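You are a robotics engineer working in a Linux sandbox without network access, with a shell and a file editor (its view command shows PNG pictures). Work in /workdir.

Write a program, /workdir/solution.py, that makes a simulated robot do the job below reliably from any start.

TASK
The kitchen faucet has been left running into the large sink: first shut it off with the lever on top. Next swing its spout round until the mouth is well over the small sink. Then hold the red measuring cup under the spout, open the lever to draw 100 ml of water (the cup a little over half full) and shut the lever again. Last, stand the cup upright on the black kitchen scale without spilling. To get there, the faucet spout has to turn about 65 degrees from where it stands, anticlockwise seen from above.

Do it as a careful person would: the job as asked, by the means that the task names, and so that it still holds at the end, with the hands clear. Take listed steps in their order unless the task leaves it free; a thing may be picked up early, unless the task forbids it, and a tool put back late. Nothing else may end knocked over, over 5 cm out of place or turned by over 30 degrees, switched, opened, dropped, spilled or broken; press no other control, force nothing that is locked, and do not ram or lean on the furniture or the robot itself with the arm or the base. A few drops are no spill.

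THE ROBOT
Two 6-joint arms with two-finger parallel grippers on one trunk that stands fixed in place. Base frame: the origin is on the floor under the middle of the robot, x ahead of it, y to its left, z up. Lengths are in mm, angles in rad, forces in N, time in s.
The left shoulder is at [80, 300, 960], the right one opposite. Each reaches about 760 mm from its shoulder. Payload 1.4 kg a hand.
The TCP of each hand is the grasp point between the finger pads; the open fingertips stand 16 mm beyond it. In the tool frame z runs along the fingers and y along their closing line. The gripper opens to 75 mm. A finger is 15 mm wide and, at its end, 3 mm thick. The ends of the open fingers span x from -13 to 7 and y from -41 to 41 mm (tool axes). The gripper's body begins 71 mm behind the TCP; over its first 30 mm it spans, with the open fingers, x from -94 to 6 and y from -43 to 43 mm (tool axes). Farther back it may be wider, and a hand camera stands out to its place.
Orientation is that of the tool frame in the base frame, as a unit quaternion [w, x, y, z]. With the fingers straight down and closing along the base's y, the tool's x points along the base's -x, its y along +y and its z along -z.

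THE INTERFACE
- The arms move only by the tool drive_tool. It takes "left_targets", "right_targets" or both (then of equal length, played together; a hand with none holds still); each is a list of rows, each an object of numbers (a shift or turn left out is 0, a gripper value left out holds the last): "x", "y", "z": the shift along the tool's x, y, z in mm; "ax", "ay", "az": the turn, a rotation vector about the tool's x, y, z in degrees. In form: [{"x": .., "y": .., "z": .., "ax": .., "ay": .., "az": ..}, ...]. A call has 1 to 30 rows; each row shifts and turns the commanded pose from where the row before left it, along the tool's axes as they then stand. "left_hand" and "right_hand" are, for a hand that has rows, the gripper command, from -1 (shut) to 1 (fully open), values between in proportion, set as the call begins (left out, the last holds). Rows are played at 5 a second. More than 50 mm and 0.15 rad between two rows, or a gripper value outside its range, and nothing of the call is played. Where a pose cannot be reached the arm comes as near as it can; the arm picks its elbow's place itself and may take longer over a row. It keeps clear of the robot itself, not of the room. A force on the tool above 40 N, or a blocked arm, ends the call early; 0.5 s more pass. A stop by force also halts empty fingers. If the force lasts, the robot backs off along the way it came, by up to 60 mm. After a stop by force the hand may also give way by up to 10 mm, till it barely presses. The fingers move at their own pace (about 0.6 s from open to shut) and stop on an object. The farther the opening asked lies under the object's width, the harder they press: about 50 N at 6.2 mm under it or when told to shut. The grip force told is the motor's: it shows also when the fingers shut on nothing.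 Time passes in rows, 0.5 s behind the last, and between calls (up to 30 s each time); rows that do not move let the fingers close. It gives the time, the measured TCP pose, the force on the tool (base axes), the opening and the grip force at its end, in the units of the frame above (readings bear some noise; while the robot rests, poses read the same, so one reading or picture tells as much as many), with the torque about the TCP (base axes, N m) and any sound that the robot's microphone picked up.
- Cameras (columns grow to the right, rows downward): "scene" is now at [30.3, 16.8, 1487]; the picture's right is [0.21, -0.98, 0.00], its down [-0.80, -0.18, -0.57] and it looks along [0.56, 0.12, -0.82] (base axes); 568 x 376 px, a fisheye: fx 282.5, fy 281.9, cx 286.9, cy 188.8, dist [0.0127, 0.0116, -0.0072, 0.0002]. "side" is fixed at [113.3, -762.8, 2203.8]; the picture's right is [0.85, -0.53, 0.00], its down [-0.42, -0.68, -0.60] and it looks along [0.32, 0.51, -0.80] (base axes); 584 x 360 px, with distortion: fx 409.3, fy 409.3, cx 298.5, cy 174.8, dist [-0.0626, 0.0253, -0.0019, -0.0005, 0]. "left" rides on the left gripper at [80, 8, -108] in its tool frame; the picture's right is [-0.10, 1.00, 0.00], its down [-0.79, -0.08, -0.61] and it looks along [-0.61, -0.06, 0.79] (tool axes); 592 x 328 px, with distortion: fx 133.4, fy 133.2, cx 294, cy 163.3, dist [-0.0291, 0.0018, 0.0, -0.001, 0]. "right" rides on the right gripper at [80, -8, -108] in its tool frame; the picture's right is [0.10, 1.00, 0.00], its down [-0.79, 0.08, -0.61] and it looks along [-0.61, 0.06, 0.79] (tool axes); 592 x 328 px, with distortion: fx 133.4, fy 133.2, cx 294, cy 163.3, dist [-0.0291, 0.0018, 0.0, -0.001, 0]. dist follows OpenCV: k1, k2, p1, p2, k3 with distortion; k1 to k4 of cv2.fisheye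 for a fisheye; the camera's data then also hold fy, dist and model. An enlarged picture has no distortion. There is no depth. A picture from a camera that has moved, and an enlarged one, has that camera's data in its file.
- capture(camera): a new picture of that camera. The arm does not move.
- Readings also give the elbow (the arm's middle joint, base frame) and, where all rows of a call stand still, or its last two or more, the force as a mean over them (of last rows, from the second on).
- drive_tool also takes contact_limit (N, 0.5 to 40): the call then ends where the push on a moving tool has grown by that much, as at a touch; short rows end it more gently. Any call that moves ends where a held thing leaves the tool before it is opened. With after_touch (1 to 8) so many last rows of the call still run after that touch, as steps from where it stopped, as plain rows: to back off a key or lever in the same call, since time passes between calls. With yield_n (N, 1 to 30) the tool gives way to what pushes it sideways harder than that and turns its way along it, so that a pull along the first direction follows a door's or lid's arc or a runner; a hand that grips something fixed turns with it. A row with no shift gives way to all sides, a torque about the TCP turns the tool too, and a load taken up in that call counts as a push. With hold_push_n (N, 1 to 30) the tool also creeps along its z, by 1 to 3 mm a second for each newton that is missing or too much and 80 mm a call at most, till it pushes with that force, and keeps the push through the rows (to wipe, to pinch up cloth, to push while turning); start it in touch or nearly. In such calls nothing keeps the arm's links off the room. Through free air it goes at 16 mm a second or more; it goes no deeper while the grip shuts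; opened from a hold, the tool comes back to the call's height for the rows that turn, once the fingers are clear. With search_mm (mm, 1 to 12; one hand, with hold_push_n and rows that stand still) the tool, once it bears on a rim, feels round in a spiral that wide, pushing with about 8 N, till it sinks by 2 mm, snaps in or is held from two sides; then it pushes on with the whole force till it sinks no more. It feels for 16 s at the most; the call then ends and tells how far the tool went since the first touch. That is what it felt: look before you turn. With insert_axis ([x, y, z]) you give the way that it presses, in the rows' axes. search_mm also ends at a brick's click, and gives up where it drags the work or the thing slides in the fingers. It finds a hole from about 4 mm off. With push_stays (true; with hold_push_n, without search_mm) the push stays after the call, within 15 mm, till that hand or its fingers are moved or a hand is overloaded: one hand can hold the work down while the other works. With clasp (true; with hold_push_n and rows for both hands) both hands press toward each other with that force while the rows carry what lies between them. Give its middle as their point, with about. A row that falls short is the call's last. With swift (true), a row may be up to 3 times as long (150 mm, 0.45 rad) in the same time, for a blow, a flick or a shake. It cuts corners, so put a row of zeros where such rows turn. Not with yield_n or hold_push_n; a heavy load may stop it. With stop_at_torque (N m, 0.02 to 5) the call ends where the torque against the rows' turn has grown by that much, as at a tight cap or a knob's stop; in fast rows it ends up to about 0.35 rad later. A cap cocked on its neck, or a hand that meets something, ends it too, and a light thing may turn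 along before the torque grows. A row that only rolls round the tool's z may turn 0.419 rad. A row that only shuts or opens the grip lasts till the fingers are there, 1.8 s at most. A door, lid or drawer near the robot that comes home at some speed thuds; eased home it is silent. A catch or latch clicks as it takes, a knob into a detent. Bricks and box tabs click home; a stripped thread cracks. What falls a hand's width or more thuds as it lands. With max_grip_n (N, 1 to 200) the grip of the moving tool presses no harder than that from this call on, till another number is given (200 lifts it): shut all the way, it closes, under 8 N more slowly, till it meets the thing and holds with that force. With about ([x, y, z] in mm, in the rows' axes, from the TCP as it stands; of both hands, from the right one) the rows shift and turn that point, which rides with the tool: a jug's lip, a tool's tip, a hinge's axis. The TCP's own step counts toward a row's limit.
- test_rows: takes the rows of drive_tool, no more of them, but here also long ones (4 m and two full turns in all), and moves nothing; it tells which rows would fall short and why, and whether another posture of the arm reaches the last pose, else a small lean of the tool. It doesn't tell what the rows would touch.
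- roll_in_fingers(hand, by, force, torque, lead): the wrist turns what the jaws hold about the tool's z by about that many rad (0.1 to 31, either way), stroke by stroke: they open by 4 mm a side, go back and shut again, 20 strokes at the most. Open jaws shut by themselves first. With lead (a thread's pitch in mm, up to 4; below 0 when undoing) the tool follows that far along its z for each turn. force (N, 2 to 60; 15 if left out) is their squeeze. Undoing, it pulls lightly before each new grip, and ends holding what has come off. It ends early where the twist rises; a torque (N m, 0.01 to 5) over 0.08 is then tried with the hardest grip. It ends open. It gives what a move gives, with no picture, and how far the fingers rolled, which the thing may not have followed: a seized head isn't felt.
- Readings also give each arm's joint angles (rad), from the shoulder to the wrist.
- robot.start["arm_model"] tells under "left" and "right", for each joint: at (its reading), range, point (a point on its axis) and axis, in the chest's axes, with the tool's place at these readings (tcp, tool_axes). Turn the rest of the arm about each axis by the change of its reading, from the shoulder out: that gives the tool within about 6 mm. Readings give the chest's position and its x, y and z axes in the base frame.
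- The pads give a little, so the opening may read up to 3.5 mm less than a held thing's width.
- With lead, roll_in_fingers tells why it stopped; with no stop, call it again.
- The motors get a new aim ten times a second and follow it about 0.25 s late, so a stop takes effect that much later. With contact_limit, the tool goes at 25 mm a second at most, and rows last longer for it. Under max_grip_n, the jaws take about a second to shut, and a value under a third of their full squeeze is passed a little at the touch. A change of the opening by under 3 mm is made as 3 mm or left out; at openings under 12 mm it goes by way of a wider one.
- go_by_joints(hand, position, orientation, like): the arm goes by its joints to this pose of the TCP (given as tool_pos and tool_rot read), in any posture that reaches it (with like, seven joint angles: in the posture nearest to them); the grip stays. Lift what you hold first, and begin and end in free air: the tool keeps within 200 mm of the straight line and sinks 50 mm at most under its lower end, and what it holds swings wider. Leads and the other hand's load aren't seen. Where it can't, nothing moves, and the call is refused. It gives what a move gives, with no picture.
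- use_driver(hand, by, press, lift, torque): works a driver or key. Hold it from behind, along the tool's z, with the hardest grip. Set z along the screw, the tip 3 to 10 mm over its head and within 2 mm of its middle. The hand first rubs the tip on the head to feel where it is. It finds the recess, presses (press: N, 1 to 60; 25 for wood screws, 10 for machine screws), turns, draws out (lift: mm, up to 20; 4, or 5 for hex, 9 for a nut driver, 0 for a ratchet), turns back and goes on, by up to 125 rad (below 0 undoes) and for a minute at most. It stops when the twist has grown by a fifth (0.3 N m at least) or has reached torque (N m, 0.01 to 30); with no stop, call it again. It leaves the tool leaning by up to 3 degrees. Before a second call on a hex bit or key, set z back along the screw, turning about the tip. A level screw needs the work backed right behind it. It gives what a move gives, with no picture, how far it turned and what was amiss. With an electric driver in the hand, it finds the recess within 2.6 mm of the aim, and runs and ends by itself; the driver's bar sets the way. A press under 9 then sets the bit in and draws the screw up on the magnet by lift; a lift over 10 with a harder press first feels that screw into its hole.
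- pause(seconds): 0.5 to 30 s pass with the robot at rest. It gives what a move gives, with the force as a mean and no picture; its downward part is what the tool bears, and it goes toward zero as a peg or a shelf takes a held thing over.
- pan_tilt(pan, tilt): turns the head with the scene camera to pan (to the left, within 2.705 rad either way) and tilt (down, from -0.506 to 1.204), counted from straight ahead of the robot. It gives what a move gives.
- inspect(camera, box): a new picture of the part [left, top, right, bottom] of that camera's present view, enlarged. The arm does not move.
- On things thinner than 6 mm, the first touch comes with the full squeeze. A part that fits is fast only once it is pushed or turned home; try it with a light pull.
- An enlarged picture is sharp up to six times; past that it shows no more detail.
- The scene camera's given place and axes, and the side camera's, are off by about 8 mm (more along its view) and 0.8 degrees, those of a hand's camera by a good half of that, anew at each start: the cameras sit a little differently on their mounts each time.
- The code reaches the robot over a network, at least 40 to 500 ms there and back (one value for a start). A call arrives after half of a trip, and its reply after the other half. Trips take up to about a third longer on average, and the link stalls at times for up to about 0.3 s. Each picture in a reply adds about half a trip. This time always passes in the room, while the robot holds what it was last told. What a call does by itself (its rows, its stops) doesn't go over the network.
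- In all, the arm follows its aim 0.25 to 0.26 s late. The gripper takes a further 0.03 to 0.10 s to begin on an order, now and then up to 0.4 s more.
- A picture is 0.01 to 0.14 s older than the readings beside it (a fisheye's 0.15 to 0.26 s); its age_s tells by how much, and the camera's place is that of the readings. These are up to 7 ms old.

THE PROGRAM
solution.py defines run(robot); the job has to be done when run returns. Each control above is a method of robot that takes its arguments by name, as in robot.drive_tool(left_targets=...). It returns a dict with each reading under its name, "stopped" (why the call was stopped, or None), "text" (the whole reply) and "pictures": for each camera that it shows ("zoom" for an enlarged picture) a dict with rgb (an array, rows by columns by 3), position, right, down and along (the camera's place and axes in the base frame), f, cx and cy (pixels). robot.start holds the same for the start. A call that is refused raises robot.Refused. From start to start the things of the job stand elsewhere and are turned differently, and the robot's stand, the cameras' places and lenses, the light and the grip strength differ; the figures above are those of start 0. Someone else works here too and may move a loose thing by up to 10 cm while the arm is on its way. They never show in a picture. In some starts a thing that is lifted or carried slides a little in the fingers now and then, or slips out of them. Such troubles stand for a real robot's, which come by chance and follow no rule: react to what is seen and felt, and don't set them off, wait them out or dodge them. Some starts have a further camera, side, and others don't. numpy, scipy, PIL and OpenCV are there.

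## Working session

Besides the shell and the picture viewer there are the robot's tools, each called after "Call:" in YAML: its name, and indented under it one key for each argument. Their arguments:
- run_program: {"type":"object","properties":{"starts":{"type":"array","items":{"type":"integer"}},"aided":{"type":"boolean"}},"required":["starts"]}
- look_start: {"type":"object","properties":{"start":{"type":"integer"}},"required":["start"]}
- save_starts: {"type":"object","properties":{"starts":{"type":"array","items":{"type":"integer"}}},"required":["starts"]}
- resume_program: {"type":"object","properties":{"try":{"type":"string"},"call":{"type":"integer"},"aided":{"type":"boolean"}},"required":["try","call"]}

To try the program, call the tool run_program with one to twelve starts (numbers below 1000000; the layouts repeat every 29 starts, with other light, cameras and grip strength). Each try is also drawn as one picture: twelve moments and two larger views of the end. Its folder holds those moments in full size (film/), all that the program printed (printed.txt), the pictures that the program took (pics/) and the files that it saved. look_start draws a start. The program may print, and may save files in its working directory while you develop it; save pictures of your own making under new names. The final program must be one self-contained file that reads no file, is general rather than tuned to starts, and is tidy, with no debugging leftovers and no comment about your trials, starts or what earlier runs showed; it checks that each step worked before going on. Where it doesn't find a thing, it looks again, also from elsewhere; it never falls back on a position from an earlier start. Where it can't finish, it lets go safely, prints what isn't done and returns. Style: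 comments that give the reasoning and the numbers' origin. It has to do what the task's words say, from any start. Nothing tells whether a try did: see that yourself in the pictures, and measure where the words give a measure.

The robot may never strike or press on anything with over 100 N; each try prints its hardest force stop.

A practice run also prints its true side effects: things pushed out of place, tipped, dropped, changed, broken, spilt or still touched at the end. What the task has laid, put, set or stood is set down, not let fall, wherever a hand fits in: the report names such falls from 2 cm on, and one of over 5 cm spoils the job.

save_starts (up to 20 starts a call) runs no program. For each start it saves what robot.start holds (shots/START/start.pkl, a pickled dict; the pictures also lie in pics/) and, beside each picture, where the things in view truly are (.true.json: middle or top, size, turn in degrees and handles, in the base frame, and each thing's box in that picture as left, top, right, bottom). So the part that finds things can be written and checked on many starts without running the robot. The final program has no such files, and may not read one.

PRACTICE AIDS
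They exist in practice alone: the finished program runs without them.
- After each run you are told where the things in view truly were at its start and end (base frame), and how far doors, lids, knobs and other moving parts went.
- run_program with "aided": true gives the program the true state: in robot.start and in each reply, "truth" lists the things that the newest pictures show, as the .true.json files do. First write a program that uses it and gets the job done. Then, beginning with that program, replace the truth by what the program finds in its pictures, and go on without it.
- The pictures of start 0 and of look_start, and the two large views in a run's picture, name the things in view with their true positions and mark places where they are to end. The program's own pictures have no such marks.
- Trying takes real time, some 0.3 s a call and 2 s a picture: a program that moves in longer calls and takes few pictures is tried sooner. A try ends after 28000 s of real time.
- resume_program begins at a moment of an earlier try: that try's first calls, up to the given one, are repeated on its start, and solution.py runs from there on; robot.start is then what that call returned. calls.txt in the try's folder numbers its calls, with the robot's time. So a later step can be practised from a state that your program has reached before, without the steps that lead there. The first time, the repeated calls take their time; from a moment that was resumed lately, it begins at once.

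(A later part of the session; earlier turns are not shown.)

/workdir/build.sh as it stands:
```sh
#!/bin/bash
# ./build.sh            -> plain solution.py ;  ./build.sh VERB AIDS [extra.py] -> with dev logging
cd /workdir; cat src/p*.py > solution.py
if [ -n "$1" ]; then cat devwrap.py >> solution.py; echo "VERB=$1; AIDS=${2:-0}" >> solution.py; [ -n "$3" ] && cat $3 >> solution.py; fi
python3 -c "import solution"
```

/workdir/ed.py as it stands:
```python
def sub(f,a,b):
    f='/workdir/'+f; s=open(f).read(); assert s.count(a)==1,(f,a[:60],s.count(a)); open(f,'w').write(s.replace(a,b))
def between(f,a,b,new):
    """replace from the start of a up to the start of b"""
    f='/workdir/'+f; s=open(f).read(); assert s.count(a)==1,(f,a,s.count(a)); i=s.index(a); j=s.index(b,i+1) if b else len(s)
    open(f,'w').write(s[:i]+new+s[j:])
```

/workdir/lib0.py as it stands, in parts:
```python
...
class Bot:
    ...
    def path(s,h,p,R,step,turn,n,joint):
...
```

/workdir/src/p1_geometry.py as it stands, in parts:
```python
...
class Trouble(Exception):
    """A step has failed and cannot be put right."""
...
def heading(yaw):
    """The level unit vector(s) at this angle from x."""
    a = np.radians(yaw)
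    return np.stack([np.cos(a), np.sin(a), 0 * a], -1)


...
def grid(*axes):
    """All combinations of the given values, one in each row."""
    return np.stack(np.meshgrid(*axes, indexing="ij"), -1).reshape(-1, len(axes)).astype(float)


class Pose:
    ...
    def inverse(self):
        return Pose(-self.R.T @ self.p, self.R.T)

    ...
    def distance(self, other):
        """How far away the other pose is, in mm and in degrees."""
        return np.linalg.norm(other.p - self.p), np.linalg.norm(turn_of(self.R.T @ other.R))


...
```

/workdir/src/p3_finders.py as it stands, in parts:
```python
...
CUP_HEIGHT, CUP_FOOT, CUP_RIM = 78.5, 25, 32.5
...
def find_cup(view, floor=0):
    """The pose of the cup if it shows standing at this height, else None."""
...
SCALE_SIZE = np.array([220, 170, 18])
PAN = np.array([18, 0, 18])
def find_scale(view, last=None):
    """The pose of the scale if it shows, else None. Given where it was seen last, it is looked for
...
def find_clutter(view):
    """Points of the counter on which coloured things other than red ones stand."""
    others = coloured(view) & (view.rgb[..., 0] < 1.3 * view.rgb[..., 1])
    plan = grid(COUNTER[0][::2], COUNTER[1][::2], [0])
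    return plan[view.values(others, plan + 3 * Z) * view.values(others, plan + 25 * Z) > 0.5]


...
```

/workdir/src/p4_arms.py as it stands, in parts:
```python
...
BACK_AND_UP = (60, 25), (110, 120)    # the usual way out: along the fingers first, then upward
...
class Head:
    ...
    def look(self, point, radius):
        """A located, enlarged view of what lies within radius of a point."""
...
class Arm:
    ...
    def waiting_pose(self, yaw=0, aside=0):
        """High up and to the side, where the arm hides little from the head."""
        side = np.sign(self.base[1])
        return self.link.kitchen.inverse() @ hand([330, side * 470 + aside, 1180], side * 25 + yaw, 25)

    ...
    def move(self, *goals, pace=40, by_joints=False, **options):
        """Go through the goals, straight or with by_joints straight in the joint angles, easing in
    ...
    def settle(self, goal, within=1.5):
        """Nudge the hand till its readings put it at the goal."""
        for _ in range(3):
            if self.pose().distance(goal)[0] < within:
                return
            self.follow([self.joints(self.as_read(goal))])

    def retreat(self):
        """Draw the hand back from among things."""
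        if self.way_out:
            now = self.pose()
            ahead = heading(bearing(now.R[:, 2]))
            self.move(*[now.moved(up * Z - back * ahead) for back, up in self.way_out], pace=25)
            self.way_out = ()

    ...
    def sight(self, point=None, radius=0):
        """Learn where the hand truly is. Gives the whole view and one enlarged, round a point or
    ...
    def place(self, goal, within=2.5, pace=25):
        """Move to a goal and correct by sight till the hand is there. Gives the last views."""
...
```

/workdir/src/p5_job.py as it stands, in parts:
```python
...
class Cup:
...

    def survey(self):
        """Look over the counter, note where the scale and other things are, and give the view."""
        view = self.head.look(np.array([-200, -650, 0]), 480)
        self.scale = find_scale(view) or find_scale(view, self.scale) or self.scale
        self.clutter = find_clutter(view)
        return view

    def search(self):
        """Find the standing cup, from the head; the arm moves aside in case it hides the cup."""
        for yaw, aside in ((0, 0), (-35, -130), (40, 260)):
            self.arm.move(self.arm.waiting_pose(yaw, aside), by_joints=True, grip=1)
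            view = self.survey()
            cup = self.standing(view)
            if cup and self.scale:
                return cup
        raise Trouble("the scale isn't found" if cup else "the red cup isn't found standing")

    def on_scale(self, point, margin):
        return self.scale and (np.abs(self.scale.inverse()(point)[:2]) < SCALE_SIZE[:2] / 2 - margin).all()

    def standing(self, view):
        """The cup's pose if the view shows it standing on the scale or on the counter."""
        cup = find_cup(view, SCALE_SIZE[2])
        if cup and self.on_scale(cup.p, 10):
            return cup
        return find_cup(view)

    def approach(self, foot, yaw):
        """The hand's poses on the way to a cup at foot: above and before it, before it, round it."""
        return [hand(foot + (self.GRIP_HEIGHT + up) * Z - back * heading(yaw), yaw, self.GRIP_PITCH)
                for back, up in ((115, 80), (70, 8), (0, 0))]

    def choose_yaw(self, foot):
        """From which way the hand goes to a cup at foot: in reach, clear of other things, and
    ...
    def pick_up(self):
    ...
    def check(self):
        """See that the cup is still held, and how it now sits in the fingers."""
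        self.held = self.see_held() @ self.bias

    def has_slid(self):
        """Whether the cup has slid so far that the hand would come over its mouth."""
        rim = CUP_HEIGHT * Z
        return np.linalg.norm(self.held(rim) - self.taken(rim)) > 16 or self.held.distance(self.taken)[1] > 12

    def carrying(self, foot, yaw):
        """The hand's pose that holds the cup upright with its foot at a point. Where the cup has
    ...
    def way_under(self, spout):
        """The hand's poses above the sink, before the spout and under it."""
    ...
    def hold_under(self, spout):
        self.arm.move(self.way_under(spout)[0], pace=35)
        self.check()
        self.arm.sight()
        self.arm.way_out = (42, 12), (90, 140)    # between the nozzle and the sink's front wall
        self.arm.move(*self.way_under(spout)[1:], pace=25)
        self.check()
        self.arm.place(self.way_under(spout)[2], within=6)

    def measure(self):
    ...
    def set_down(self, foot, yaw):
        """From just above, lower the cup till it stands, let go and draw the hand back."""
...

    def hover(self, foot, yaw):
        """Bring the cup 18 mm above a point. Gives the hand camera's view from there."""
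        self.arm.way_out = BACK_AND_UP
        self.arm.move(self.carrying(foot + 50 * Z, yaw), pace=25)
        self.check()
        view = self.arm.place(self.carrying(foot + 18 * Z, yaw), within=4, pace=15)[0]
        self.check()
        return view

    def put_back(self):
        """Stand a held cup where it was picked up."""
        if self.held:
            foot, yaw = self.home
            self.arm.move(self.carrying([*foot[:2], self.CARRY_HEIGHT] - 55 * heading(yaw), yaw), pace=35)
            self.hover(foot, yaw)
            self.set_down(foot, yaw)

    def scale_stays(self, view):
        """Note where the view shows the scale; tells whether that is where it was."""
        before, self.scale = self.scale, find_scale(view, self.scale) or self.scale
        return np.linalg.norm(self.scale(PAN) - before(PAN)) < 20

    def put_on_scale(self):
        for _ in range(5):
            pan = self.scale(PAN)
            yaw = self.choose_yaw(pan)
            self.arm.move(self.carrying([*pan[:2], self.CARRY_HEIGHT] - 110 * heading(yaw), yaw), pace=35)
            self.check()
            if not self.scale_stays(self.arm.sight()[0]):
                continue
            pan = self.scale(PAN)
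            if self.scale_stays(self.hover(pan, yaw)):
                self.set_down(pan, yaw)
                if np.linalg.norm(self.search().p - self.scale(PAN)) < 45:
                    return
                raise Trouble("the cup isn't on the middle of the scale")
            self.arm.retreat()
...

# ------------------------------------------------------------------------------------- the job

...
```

```bash
cd /workdir && python3 - <<'E'
import sys; sys.path.insert(0,'/workdir')
from ed import *
f='src/p5_job.py'
between(f,'    def survey(self):','    def approach(self','''    def search(self):
        """From the head, find the scale, other things on the counter and, unless it is held, the
        standing cup, whose pose is given. The arm moves aside in case it hides them."""
        for yaw, aside in ((0, 0), (-35, -130), (40, 260)):
            self.arm.move(self.arm.waiting_pose(yaw, aside))
            view = self.head.look(np.array([-200, -650, 0]), 480)
            scale = find_scale(view) or self.scale and find_scale(view, self.scale)
            if not scale:
                continue
            self.scale, self.clutter = scale, find_clutter(view)
            cup = find_cup(view, SCALE_SIZE[2])
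            if not cup or (np.abs(scale.inverse()(cup.p)) > SCALE_SIZE / 2 - 10)[:2].any():
                cup = find_cup(view)
            if cup or self.held:
                return cup
        raise Trouble("the red cup isn't found standing" if scale else "the scale isn't found")

''')
sub(f,'''        rim = CUP_HEIGHT * Z
        return np.linalg.norm(self.held(rim) - self.taken(rim)) > 16 or self.held.distance(self.taken)[1] > 12
''','''        ends = grid([0], [0], [0, CUP_HEIGHT])
        return (np.linalg.norm(self.held(ends) - self.taken(ends), axis=1).max() > 15
                or self.held.distance(self.taken)[1] > 12)
''')
sub(f,'''Whether the cup has slid so far that the hand would come over its mouth.''','''Whether the cup has slid so far that it may leave the pads, or the hand cover its mouth.''')
sub(f,"        self.arm.place(self.way_under(spout)[2], within=6)\n","        self.arm.settle(self.way_under(spout)[2], 4)    # from inside the sink too few tiles show\n")
between(f,'    def hover(self, foot, yaw):','# ------------------------------------------------------------------------------------- the job','''    def hover(self, foot, yaw):
        """Bring the cup 18 mm above a point. Gives the hand camera's view from there."""
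        self.arm.move(self.carrying([*foot[:2], self.CARRY_HEIGHT] - 70 * heading(yaw), yaw), pace=35)
        self.check()
        self.arm.sight()
        self.arm.way_out = BACK_AND_UP
        self.arm.move(self.carrying(foot + 50 * Z, yaw), pace=25)
        self.check()
        view = self.arm.place(self.carrying(foot + 18 * Z, yaw), within=4, pace=15)[0]
        self.check()
        return view

    def put_back(self):
        """Stand a held cup where it was picked up."""
        if self.held:
            self.hover(*self.home)
            self.set_down(*self.home)

    def put_on_scale(self):
        """Stand the cup on the middle of the pan, and see from the head that it does."""
        for _ in range(4):
            if not self.held:
                self.pick_up()
            pan = self.scale(PAN)
            yaw = self.choose_yaw(pan)
            seen = find_scale(self.hover(pan, yaw), self.scale)
            if seen and np.linalg.norm(seen(PAN) - pan) < 25:    # else someone has moved the scale
                self.set_down(pan, yaw)
            self.arm.retreat()
            cup = self.search()
            if not self.held and np.linalg.norm(cup.p - self.scale(PAN)) < 45:
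                return
        raise Trouble("the cup doesn't come to stand on the scale")


''')
E
./build.sh 2 0
```

```text
(no output)
```

Call:
run_program:
  starts: [29,30,31,36,44,48,50,51]
  aided: true

```text
start 29: the program ran to its end; ended at 262 s after 221 calls; force stops 0; side effects: none; picture: runs/023_start29/film.png
truly, at the start (base frame, mm): faucet lever middle [839.0, 250.0, 1071.0], turned to 20.0 degrees (shut 0.0, open 32.0); faucet spout middle [743.0, 291.0, 1029.0], turned to -22.0 degrees (shut -22.0, open 62.0); measuring cup middle [582.0, -193.0, 949.0], turned -49.0 degrees; kitchen scale pan top [618.0, -456.0, 928.0], turned -90.0 degrees; kitchen scale tare button middle [514.0, -511.0, 929.0], slid to -0.0 (shut 0.0, open 2.0); kitchen scale middle [600.0, -456.0, 919.0], turned -90.0 degrees; sponge drawer middle [592.0, -415.0, 675.0], slid to 0.0 (shut 0.0, open 390.0)
truly, at the end (base frame, mm): faucet lever middle [832.0, 250.0, 1064.0], turned to -0.0 degrees (shut 0.0, open 32.0); faucet spout middle [763.0, 177.0, 1029.0], turned to 41.7 degrees (shut -22.0, open 62.0); measuring cup middle [617.0, -460.0, 967.0], turned -77.0 degrees; kitchen scale pan top [618.0, -456.0, 928.0], turned -90.0 degrees; kitchen scale tare button middle [514.0, -511.0, 929.0], slid to -0.0 (shut 0.0, open 2.0); kitchen scale middle [600.0, -456.0, 919.0], turned -90.0 degrees; lime peel middle [485.0, -817.0, 923.0], turned 15.0 degrees
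truly, parts that move: faucet lever turns from 0 (shut) to 32 (open) degrees: 20 at the start, -0 to 20 on the way, -0 at the end; faucet spout turns from -22 (shut) to 62 (open) degrees: -22 at the start, -22 to 41.7 on the way, 41.7 at the end; kitchen scale tare button slides from 0 (shut) to 2 (open) mm: -0 at the start, -0 to -0 on the way, -0 at the end; sponge drawer slides from 0 (shut) to 390 (open) mm: 0 at the start, 0 to 0 on the way, 0 at the end; blind vane seventeen turns from 0 (shut) to 70 (open) degrees: 0 at the start, 0 to 0 on the way, 0 at the end; blind vane eighteen turns from 0 (shut) to 70 (open) degrees: 0 at the start, 0 to 0 on the way, 0 at the end; blind vane sixteen turns from 0 (shut) to 70 (open) degrees: 0 at the start, 0 to 0 on the way, 0 at the end; disposal switch turns from 0 (shut) to 36 (open) degrees: -0 at the start, -0 to -0 on the way, -0 at the end
the cup holds 40 ml 8 8.3; the cup holds 82 ml 9 8.3; the cup holds 102 ml 3 8.3; done: the cup stands on the scale with about 102 ml; calls 219 260.8

start 30: the program ran to its end; ended at 243 s after 210 calls; force stops 0; side effects: none; picture: runs/023_start30/film.png
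truly, at the start (base frame, mm): faucet lever middle [789.0, 250.0, 1071.0], turned to 20.0 degrees (shut 0.0, open 32.0); faucet spout middle [693.0, 291.0, 1029.0], turned to -22.0 degrees (shut -22.0, open 62.0); measuring cup middle [492.0, -209.0, 949.0], turned -138.0 degrees; kitchen scale pan top [568.0, -429.0, 928.0], turned -90.0 degrees; kitchen scale tare button middle [464.0, -484.0, 929.0], slid to -0.0 (shut 0.0, open 2.0); kitchen scale middle [550.0, -429.0, 919.0], turned -90.0 degrees; lime peel middle [435.0, -817.0, 923.0], turned 15.0 degrees; dessert plate middle [435.0, -850.0, 920.0], turned 0.0 degrees
truly, at the end (base frame, mm): faucet lever middle [782.0, 250.0, 1064.0], turned to 0.0 degrees (shut 0.0, open 32.0); faucet spout middle [716.0, 174.0, 1029.0], turned to 43.6 degrees (shut -22.0, open 62.0); measuring cup middle [565.0, -431.0, 967.0], turned -161.0 degrees; kitchen scale pan top [568.0, -429.0, 928.0], turned -90.0 degrees; kitchen scale tare button middle [464.0, -484.0, 929.0], slid to -0.0 (shut 0.0, open 2.0); kitchen scale middle [550.0, -429.0, 919.0], turned -90.0 degrees; lime peel middle [435.0, -817.0, 923.0], turned 15.0 degrees
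truly, parts that move: faucet lever turns from 0 (shut) to 32 (open) degrees: 20 at the start, -0 to 20 on the way, 0 at the end; faucet spout turns from -22 (shut) to 62 (open) degrees: -22 at the start, -22 to 43.6 on the way, 43.6 at the end; kitchen scale tare button slides from 0 (shut) to 2 (open) mm: -0 at the start, -0 to -0 on the way, -0 at the end; blind vane seventeen turns from 0 (shut) to 70 (open) degrees: 0 at the start, 0 to 0 on the way, 0 at the end; blind vane eighteen turns from 0 (shut) to 70 (open) degrees: 0 at the start, 0 to 0 on the way, 0 at the end; blind vane sixteen turns from 0 (shut) to 70 (open) degrees: 0 at the start, 0 to 0 on the way, 0 at the end; sponge drawer slides from 0 (shut) to 390 (open) mm: 0 at the start, 0 to 0 on the way, 0 at the end; disposal switch turns from 0 (shut) to 36 (open) degrees: -0 at the start, -0 to -0 on the way, -0 at the end
the cup holds 27 ml 8 8.3; the cup holds 78 ml 16 8.3; the cup holds 102 ml 6 8.3; done: the cup stands on the scale with about 102 ml; calls 208 241.5

start 31: the program ran to its end; ended at 300 s after 218 calls; force stops 0; side effects: none; picture: runs/023_start31/film.png
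truly, at the start (base frame, mm): faucet lever middle [839.0, 250.0, 1071.0], turned to 20.0 degrees (shut 0.0, open 32.0); faucet spout middle [743.0, 291.0, 1029.0], turned to -22.0 degrees (shut -22.0, open 62.0); measuring cup middle [517.0, -234.0, 949.0], turned -97.0 degrees; kitchen scale pan top [576.0, -380.0, 928.0], turned -90.0 degrees; kitchen scale tare button middle [472.0, -435.0, 929.0], slid to -0.0 (shut 0.0, open 2.0); kitchen scale middle [558.0, -380.0, 919.0], turned -90.0 degrees; sponge drawer middle [592.0, -415.0, 675.0], slid to 0.0 (shut 0.0, open 390.0)
truly, at the end (base frame, mm): faucet lever middle [832.0, 250.0, 1064.0], turned to 0.0 degrees (shut 0.0, open 32.0); faucet spout middle [763.0, 177.0, 1029.0], turned to 41.6 degrees (shut -22.0, open 62.0); measuring cup middle [577.0, -381.0, 967.0], turned -114.0 degrees; kitchen scale pan top [576.0, -380.0, 928.0], turned -90.0 degrees; kitchen scale tare button middle [472.0, -435.0, 929.0], slid to -0.0 (shut 0.0, open 2.0); kitchen scale middle [558.0, -380.0, 919.0], turned -90.0 degrees; lime peel middle [485.0, -817.0, 923.0], turned 15.0 degrees
truly, parts that move: faucet lever turns from 0 (shut) to 32 (open) degrees: 20 at the start, -0 to 20 on the way, 0 at the end; faucet spout turns from -22 (shut) to 62 (open) degrees: -22 at the start, -22 to 41.6 on the way, 41.6 at the end; kitchen scale tare button slides from 0 (shut) to 2 (open) mm: -0 at the start, -0 to -0 on the way, -0 at the end; sponge drawer slides from 0 (shut) to 390 (open) mm: 0 at the start, 0 to 0 on the way, 0 at the end; blind vane seventeen turns from 0 (shut) to 70 (open) degrees: 0 at the start, 0 to 0 on the way, 0 at the end; blind vane eighteen turns from 0 (shut) to 70 (open) degrees: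 0 at the start, 0 to 0 on the way, 0 at the end; blind vane sixteen turns from 0 (shut) to 70 (open) degrees: 0 at the start, 0 to 0 on the way, 0 at the end; blind vane nineteen turns from 0 (shut) to 70 (open) degrees: 0 at the start, 0 to 0 on the way, 0 at the end
the cup holds 35 ml 8 8.3; the cup holds 71 ml 11 8.3; the cup holds 101 ml 7 8.3; done: the cup stands on the scale with about 101 ml; calls 216 297.6

start 36: the program ran to its end; ended at 246 s after 210 calls; force stops 0; side effects: none; picture: runs/023_start36/film.png
truly, at the start (base frame, mm): faucet lever middle [789.0, 200.0, 1071.0], turned to 20.0 degrees (shut 0.0, open 32.0); faucet spout middle [693.0, 241.0, 1029.0], turned to -22.0 degrees (shut -22.0, open 62.0); measuring cup middle [575.0, -289.0, 949.0], turned -178.0 degrees; kitchen scale pan top [568.0, -490.0, 928.0], turned -90.0 degrees; kitchen scale tare button middle [464.0, -545.0, 929.0], slid to -0.0 (shut 0.0, open 2.0); kitchen scale middle [550.0, -490.0, 919.0], turned -90.0 degrees
truly, at the end (base frame, mm): faucet lever middle [782.0, 200.0, 1064.0], turned to 0.0 degrees (shut 0.0, open 32.0); faucet spout middle [714.0, 126.0, 1029.0], turned to 42.4 degrees (shut -22.0, open 62.0); measuring cup middle [564.0, -493.0, 967.0], turned 159.0 degrees; kitchen scale pan top [568.0, -490.0, 928.0], turned -90.0 degrees; kitchen scale tare button middle [464.0, -545.0, 929.0], slid to -0.0 (shut 0.0, open 2.0); kitchen scale middle [550.0, -490.0, 919.0], turned -90.0 degrees
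truly, parts that move: faucet lever turns from 0 (shut) to 32 (open) degrees: 20 at the start, -0 to 20 on the way, 0 at the end; faucet spout turns from -22 (shut) to 62 (open) degrees: -22 at the start, -22 to 42.4 on the way, 42.4 at the end; kitchen scale tare button slides from 0 (shut) to 2 (open) mm: -0 at the start, -0 to -0 on the way, -0 at the end; blind vane seventeen turns from 0 (shut) to 70 (open) degrees: 0 at the start, 0 to 0 on the way, 0 at the end; blind vane eighteen turns from 0 (shut) to 70 (open) degrees: 0 at the start, 0 to 0 on the way, 0 at the end; blind vane sixteen turns from 0 (shut) to 70 (open) degrees: 0 at the start, 0 to 0 on the way, 0 at the end; blind vane nineteen turns from 0 (shut) to 70 (open) degrees: 0 at the start, 0 to 0 on the way, 0 at the end; sponge drawer slides from 0 (shut) to 390 (open) mm: 0 at the start, 0 to 0 on the way, 0 at the end
the cup holds 35 ml 8 8.3; the cup holds 82 ml 11 8.3; the cup holds 100 ml 3 8.3; done: the cup stands on the scale with about 100 ml; calls 208 243.9

start 44: the program ran to its end; ended at 250 s after 213 calls; force stops 0; side effects: none; picture: runs/023_start44/film.png
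truly, at the start (base frame, mm): faucet lever middle [789.0, 350.0, 1071.0], turned to 20.0 degrees (shut 0.0, open 32.0); faucet spout middle [693.0, 391.0, 1029.0], turned to -22.0 degrees (shut -22.0, open 62.0); measuring cup middle [388.0, -186.0, 949.0], turned 28.0 degrees; kitchen scale pan top [568.0, -364.0, 928.0], turned -90.0 degrees; kitchen scale tare button middle [464.0, -419.0, 929.0], slid to -0.0 (shut 0.0, open 2.0); kitchen scale middle [550.0, -364.0, 919.0], turned -90.0 degrees; lime peel middle [435.0, -717.0, 923.0], turned 15.0 degrees; orange peel middle [409.0, -765.0, 923.0], turned 14.0 degrees; dessert plate middle [435.0, -750.0, 920.0], turned 0.0 degrees; orange peel middle [463.0, -762.0, 922.0], turned 74.0 degrees
truly, at the end (base frame, mm): faucet lever middle [782.0, 350.0, 1064.0], turned to 0.0 degrees (shut 0.0, open 32.0); faucet spout middle [714.0, 276.0, 1029.0], turned to 42.5 degrees (shut -22.0, open 62.0); measuring cup middle [567.0, -364.0, 967.0], turned 1.0 degrees; kitchen scale pan top [568.0, -364.0, 928.0], turned -90.0 degrees; kitchen scale tare button middle [464.0, -419.0, 929.0], slid to -0.0 (shut 0.0, open 2.0); kitchen scale middle [550.0, -364.0, 919.0], turned -90.0 degrees; lime peel middle [435.0, -717.0, 923.0], turned 15.0 degrees; dessert plate middle [435.0, -750.0, 920.0], turned 0.0 degrees; orange peel middle [409.0, -765.0, 923.0], turned 14.0 degrees; orange peel middle [463.0, -762.0, 922.0], turned 74.0 degrees
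truly, parts that move: faucet lever turns from 0 (shut) to 32 (open) degrees: 20 at the start, -0 to 20 on the way, 0 at the end; faucet spout turns from -22 (shut) to 62 (open) degrees: -22 at the start, -22 to 42.5 on the way, 42.5 at the end; kitchen scale tare button slides from 0 (shut) to 2 (open) mm: -0 at the start, -0 to -0 on the way, -0 at the end; blind vane seventeen turns from 0 (shut) to 70 (open) degrees: 0 at the start, 0 to 0 on the way, 0 at the end; blind vane eighteen turns from 0 (shut) to 70 (open) degrees: 0 at the start, 0 to 0 on the way, 0 at the end; blind vane sixteen turns from 0 (shut) to 70 (open) degrees: 0 at the start, 0 to 0 on the way, 0 at the end; blind vane nineteen turns from 0 (shut) to 70 (open) degrees: 0 at the start, 0 to 0 on the way, 0 at the end; sponge drawer slides from 0 (shut) to 390 (open) mm: 0 at the start, 0 to 0 on the way, 0 at the end
the cup holds 28 ml 8 8.3; the cup holds 77 ml 16 8.3; the cup holds 100 ml 6 8.3; done: the cup stands on the scale with about 100 ml; calls 211 248.3

start 48: the program ran to its end; ended at 252 s after 222 calls; force stops 0; side effects: none; picture: runs/023_start48/film.png
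truly, at the start (base frame, mm): faucet lever middle [789.0, 250.0, 1071.0], turned to 20.0 degrees (shut 0.0, open 32.0); faucet spout middle [693.0, 291.0, 1029.0], turned to -22.0 degrees (shut -22.0, open 62.0); measuring cup middle [630.0, -199.0, 949.0], turned 172.0 degrees; kitchen scale pan top [661.0, -380.0, 928.0], turned -90.0 degrees; kitchen scale tare button middle [557.0, -435.0, 929.0], slid to -0.0 (shut 0.0, open 2.0); lime peel middle [435.0, -817.0, 923.0], turned 15.0 degrees; kitchen scale middle [643.0, -380.0, 919.0], turned -90.0 degrees; dessert plate middle [435.0, -850.0, 920.0], turned 0.0 degrees; orange peel middle [409.0, -865.0, 923.0], turned 14.0 degrees
truly, at the end (base frame, mm): faucet lever middle [782.0, 250.0, 1064.0], turned to 0.0 degrees (shut 0.0, open 32.0); faucet spout middle [713.0, 177.0, 1029.0], turned to 41.6 degrees (shut -22.0, open 62.0); measuring cup middle [658.0, -382.0, 967.0], turned 139.0 degrees; kitchen scale pan top [661.0, -380.0, 928.0], turned -90.0 degrees; kitchen scale tare button middle [557.0, -435.0, 929.0], slid to -0.0 (shut 0.0, open 2.0); kitchen scale middle [643.0, -380.0, 919.0], turned -90.0 degrees; lime peel middle [435.0, -817.0, 923.0], turned 15.0 degrees
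truly, parts that move: faucet lever turns from 0 (shut) to 32 (open) degrees: 20 at the start, -0 to 20 on the way, 0 at the end; faucet spout turns from -22 (shut) to 62 (open) degrees: -22 at the start, -22 to 41.6 on the way, 41.6 at the end; kitchen scale tare button slides from 0 (shut) to 2 (open) mm: -0 at the start, -0 to -0 on the way, -0 at the end; blind vane seventeen turns from 0 (shut) to 70 (open) degrees: 0 at the start, 0 to 0 on the way, 0 at the end; blind vane eighteen turns from 0 (shut) to 70 (open) degrees: 0 at the start, 0 to 0 on the way, 0 at the end; blind vane sixteen turns from 0 (shut) to 70 (open) degrees: 0 at the start, 0 to 0 on the way, 0 at the end; sponge drawer slides from 0 (shut) to 390 (open) mm: 0 at the start, 0 to 0 on the way, 0 at the end; disposal switch turns from 0 (shut) to 36 (open) degrees: -0 at the start, -0 to -0 on the way, -0 at the end
the cup holds 25 ml 8 8.3; the cup holds 83 ml 18 8.3; the cup holds 99 ml 4 8.3; done: the cup stands on the scale with about 99 ml; calls 220 250.7

start 50: the program ran to its end; ended at 320 s after 218 calls; force stops 0; side effects: none; picture: runs/023_start50/film.png
truly, at the start (base frame, mm): faucet lever middle [789.0, 200.0, 1071.0], turned to 20.0 degrees (shut 0.0, open 32.0); faucet spout middle [693.0, 241.0, 1029.0], turned to -22.0 degrees (shut -22.0, open 62.0); measuring cup middle [618.0, -254.0, 949.0], turned 126.0 degrees; kitchen scale pan top [640.0, -430.0, 928.0], turned -90.0 degrees; kitchen scale tare button middle [536.0, -485.0, 929.0], slid to -0.0 (shut 0.0, open 2.0); kitchen scale middle [622.0, -430.0, 919.0], turned -90.0 degrees
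truly, at the end (base frame, mm): faucet lever middle [782.0, 200.0, 1064.0], turned to -0.0 degrees (shut 0.0, open 32.0); faucet spout middle [713.0, 127.0, 1029.0], turned to 41.7 degrees (shut -22.0, open 62.0); measuring cup middle [640.0, -431.0, 967.0], turned 97.0 degrees; kitchen scale pan top [640.0, -430.0, 928.0], turned -90.0 degrees; kitchen scale tare button middle [536.0, -485.0, 929.0], slid to -0.0 (shut 0.0, open 2.0); kitchen scale middle [622.0, -430.0, 919.0], turned -90.0 degrees
truly, parts that move: faucet lever turns from 0 (shut) to 32 (open) degrees: 20 at the start, -0 to 20 on the way, -0 at the end; faucet spout turns from -22 (shut) to 62 (open) degrees: -22 at the start, -22 to 41.7 on the way, 41.7 at the end; kitchen scale tare button slides from 0 (shut) to 2 (open) mm: -0 at the start, -0 to -0 on the way, -0 at the end; blind vane seventeen turns from 0 (shut) to 70 (open) degrees: 0 at the start, 0 to 0 on the way, 0 at the end; blind vane eighteen turns from 0 (shut) to 70 (open) degrees: 0 at the start, 0 to 0 on the way, 0 at the end; blind vane sixteen turns from 0 (shut) to 70 (open) degrees: 0 at the start, 0 to 0 on the way, 0 at the end; sponge drawer slides from 0 (shut) to 390 (open) mm: 0 at the start, 0 to 0 on the way, 0 at the end; disposal switch turns from 0 (shut) to 36 (open) degrees: -0 at the start, -0 to -0 on the way, -0 at the end
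the cup holds 39 ml 8 8.3; the cup holds 83 ml 9 8.3; the cup holds 104 ml 2 8.3; done: the cup stands on the scale with about 104 ml; calls 216 316.5

start 51: the program ran to its end; ended at 247 s after 226 calls; force stops 0; side effects: none; picture: runs/023_start51/film.png
truly, at the start (base frame, mm): faucet lever middle [789.0, 300.0, 1071.0], turned to 20.0 degrees (shut 0.0, open 32.0); faucet spout middle [693.0, 341.0, 1029.0], turned to -22.0 degrees (shut -22.0, open 62.0); measuring cup middle [376.0, -227.0, 949.0], turned 89.0 degrees; kitchen scale pan top [568.0, -388.0, 928.0], turned -90.0 degrees; kitchen scale tare button middle [464.0, -443.0, 929.0], slid to -0.0 (shut 0.0, open 2.0); kitchen scale middle [550.0, -388.0, 919.0], turned -90.0 degrees; lime peel middle [435.0, -767.0, 923.0], turned 15.0 degrees; orange peel middle [409.0, -815.0, 923.0], turned 14.0 degrees; dessert plate middle [435.0, -800.0, 920.0], turned 0.0 degrees; orange peel middle [463.0, -812.0, 922.0], turned 74.0 degrees
truly, at the end (base frame, mm): faucet lever middle [782.0, 300.0, 1064.0], turned to 0.0 degrees (shut 0.0, open 32.0); faucet spout middle [714.0, 226.0, 1029.0], turned to 42.7 degrees (shut -22.0, open 62.0); measuring cup middle [567.0, -389.0, 967.0], turned 77.0 degrees; kitchen scale pan top [568.0, -388.0, 928.0], turned -90.0 degrees; kitchen scale tare button middle [464.0, -443.0, 929.0], slid to -0.0 (shut 0.0, open 2.0); kitchen scale middle [550.0, -388.0, 919.0], turned -90.0 degrees; lime peel middle [435.0, -767.0, 923.0], turned 15.0 degrees; dessert plate middle [435.0, -800.0, 920.0], turned 0.0 degrees; orange peel middle [409.0, -815.0, 923.0], turned 14.0 degrees
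truly, parts that move: faucet lever turns from 0 (shut) to 32 (open) degrees: 20 at the start, -0 to 20 on the way, 0 at the end; faucet spout turns from -22 (shut) to 62 (open) degrees: -22 at the start, -22 to 42.7 on the way, 42.7 at the end; kitchen scale tare button slides from 0 (shut) to 2 (open) mm: -0 at the start, -0 to -0 on the way, -0 at the end; blind vane seventeen turns from 0 (shut) to 70 (open) degrees: 0 at the start, 0 to 0 on the way, 0 at the end; blind vane eighteen turns from 0 (shut) to 70 (open) degrees: 0 at the start, 0 to 0 on the way, 0 at the end; blind vane sixteen turns from 0 (shut) to 70 (open) degrees: 0 at the start, 0 to 0 on the way, 0 at the end; sponge drawer slides from 0 (shut) to 390 (open) mm: 0 at the start, 0 to 0 on the way, 0 at the end
the cup holds 26 ml 8 8.3; the cup holds 83 ml 18 8.3; the cup holds 102 ml 4 8.3; done: the cup stands on the scale with about 102 ml; calls 224 245.8
```

```bash
cd /workdir && ls && cat build.sh && wc -l src/*.py && ls runs | tail -30
```

```text
bench.py
build.sh
cal.pkl
dev.py
devwrap.py
disp.py
e1.py
e2.py
e3.py
e4.py
e5.py
e6.py
e7.py
e8.py
ed.py
lg.sh
lib0.py
lib1.py
lv.sh
mk.sh
mont.py
off.py
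pics
pr.sh
runs
shots
solution.py
src
start0
summ.py
t1.py
t10.py
t11.py
t12.py
t13.py
t14.py
t15.py
t2.py
t3.py
t4.py
t5.py
t6.py
t7.py
t8.py
t9.py
tiles.py
v
x1.py
#!/bin/bash
# ./build.sh            -> plain solution.py ;  ./build.sh VERB AIDS [extra.py] -> with dev logging
cd /workdir; cat src/p*.py > solution.py
if [ -n "$1" ]; then cat devwrap.py >> solution.py; echo "VERB=$1; AIDS=${2:-0}" >> solution.py; [ -n "$3" ] && cat $3 >> solution.py; fi
python3 -c "import solution"
  147 src/p1_geometry.py
  159 src/p2_tiles.py
  250 src/p3_finders.py
  277 src/p4_arms.py
  499 src/p5_job.py
 1332 total
016_start24
016_start5
017_start20
017_start24
017_start5
018_start6
018_start8
018_start9
019_start10
019_start11
019_start12
019_start13
019_start14
019_start16
020_start12
021_start12
022_start10
022_start11
022_start12
022_start13
022_start17
022_start24
023_start29
023_start30
023_start31
023_start36
023_start44
023_start48
023_start50
023_start51
```

```bash
cd /workdir && cat disp.py && python3 disp.py runs/023* && echo done
```

```text
# crop the scale's display from the last zoom of each run given
import sys,glob,cv2,numpy as np
ims=[]
for r in sys.argv[1:]:
    f=sorted(glob.glob(r+'/pics/*zoom.png'))[-1]; im=cv2.resize(cv2.imread(f),(230,230),interpolation=cv2.INTER_AREA)
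    cv2.putText(im,r.split('start')[-1],(3,14),0,.5,(0,0,255),2); ims.append(im)
n=min(6,len(ims))
while len(ims)%n: ims.append(ims[0]*0)
cv2.imwrite('v/a.png',np.vstack([np.hstack(ims[i:i+n]) for i in range(0,len(ims),n)]))
done
```

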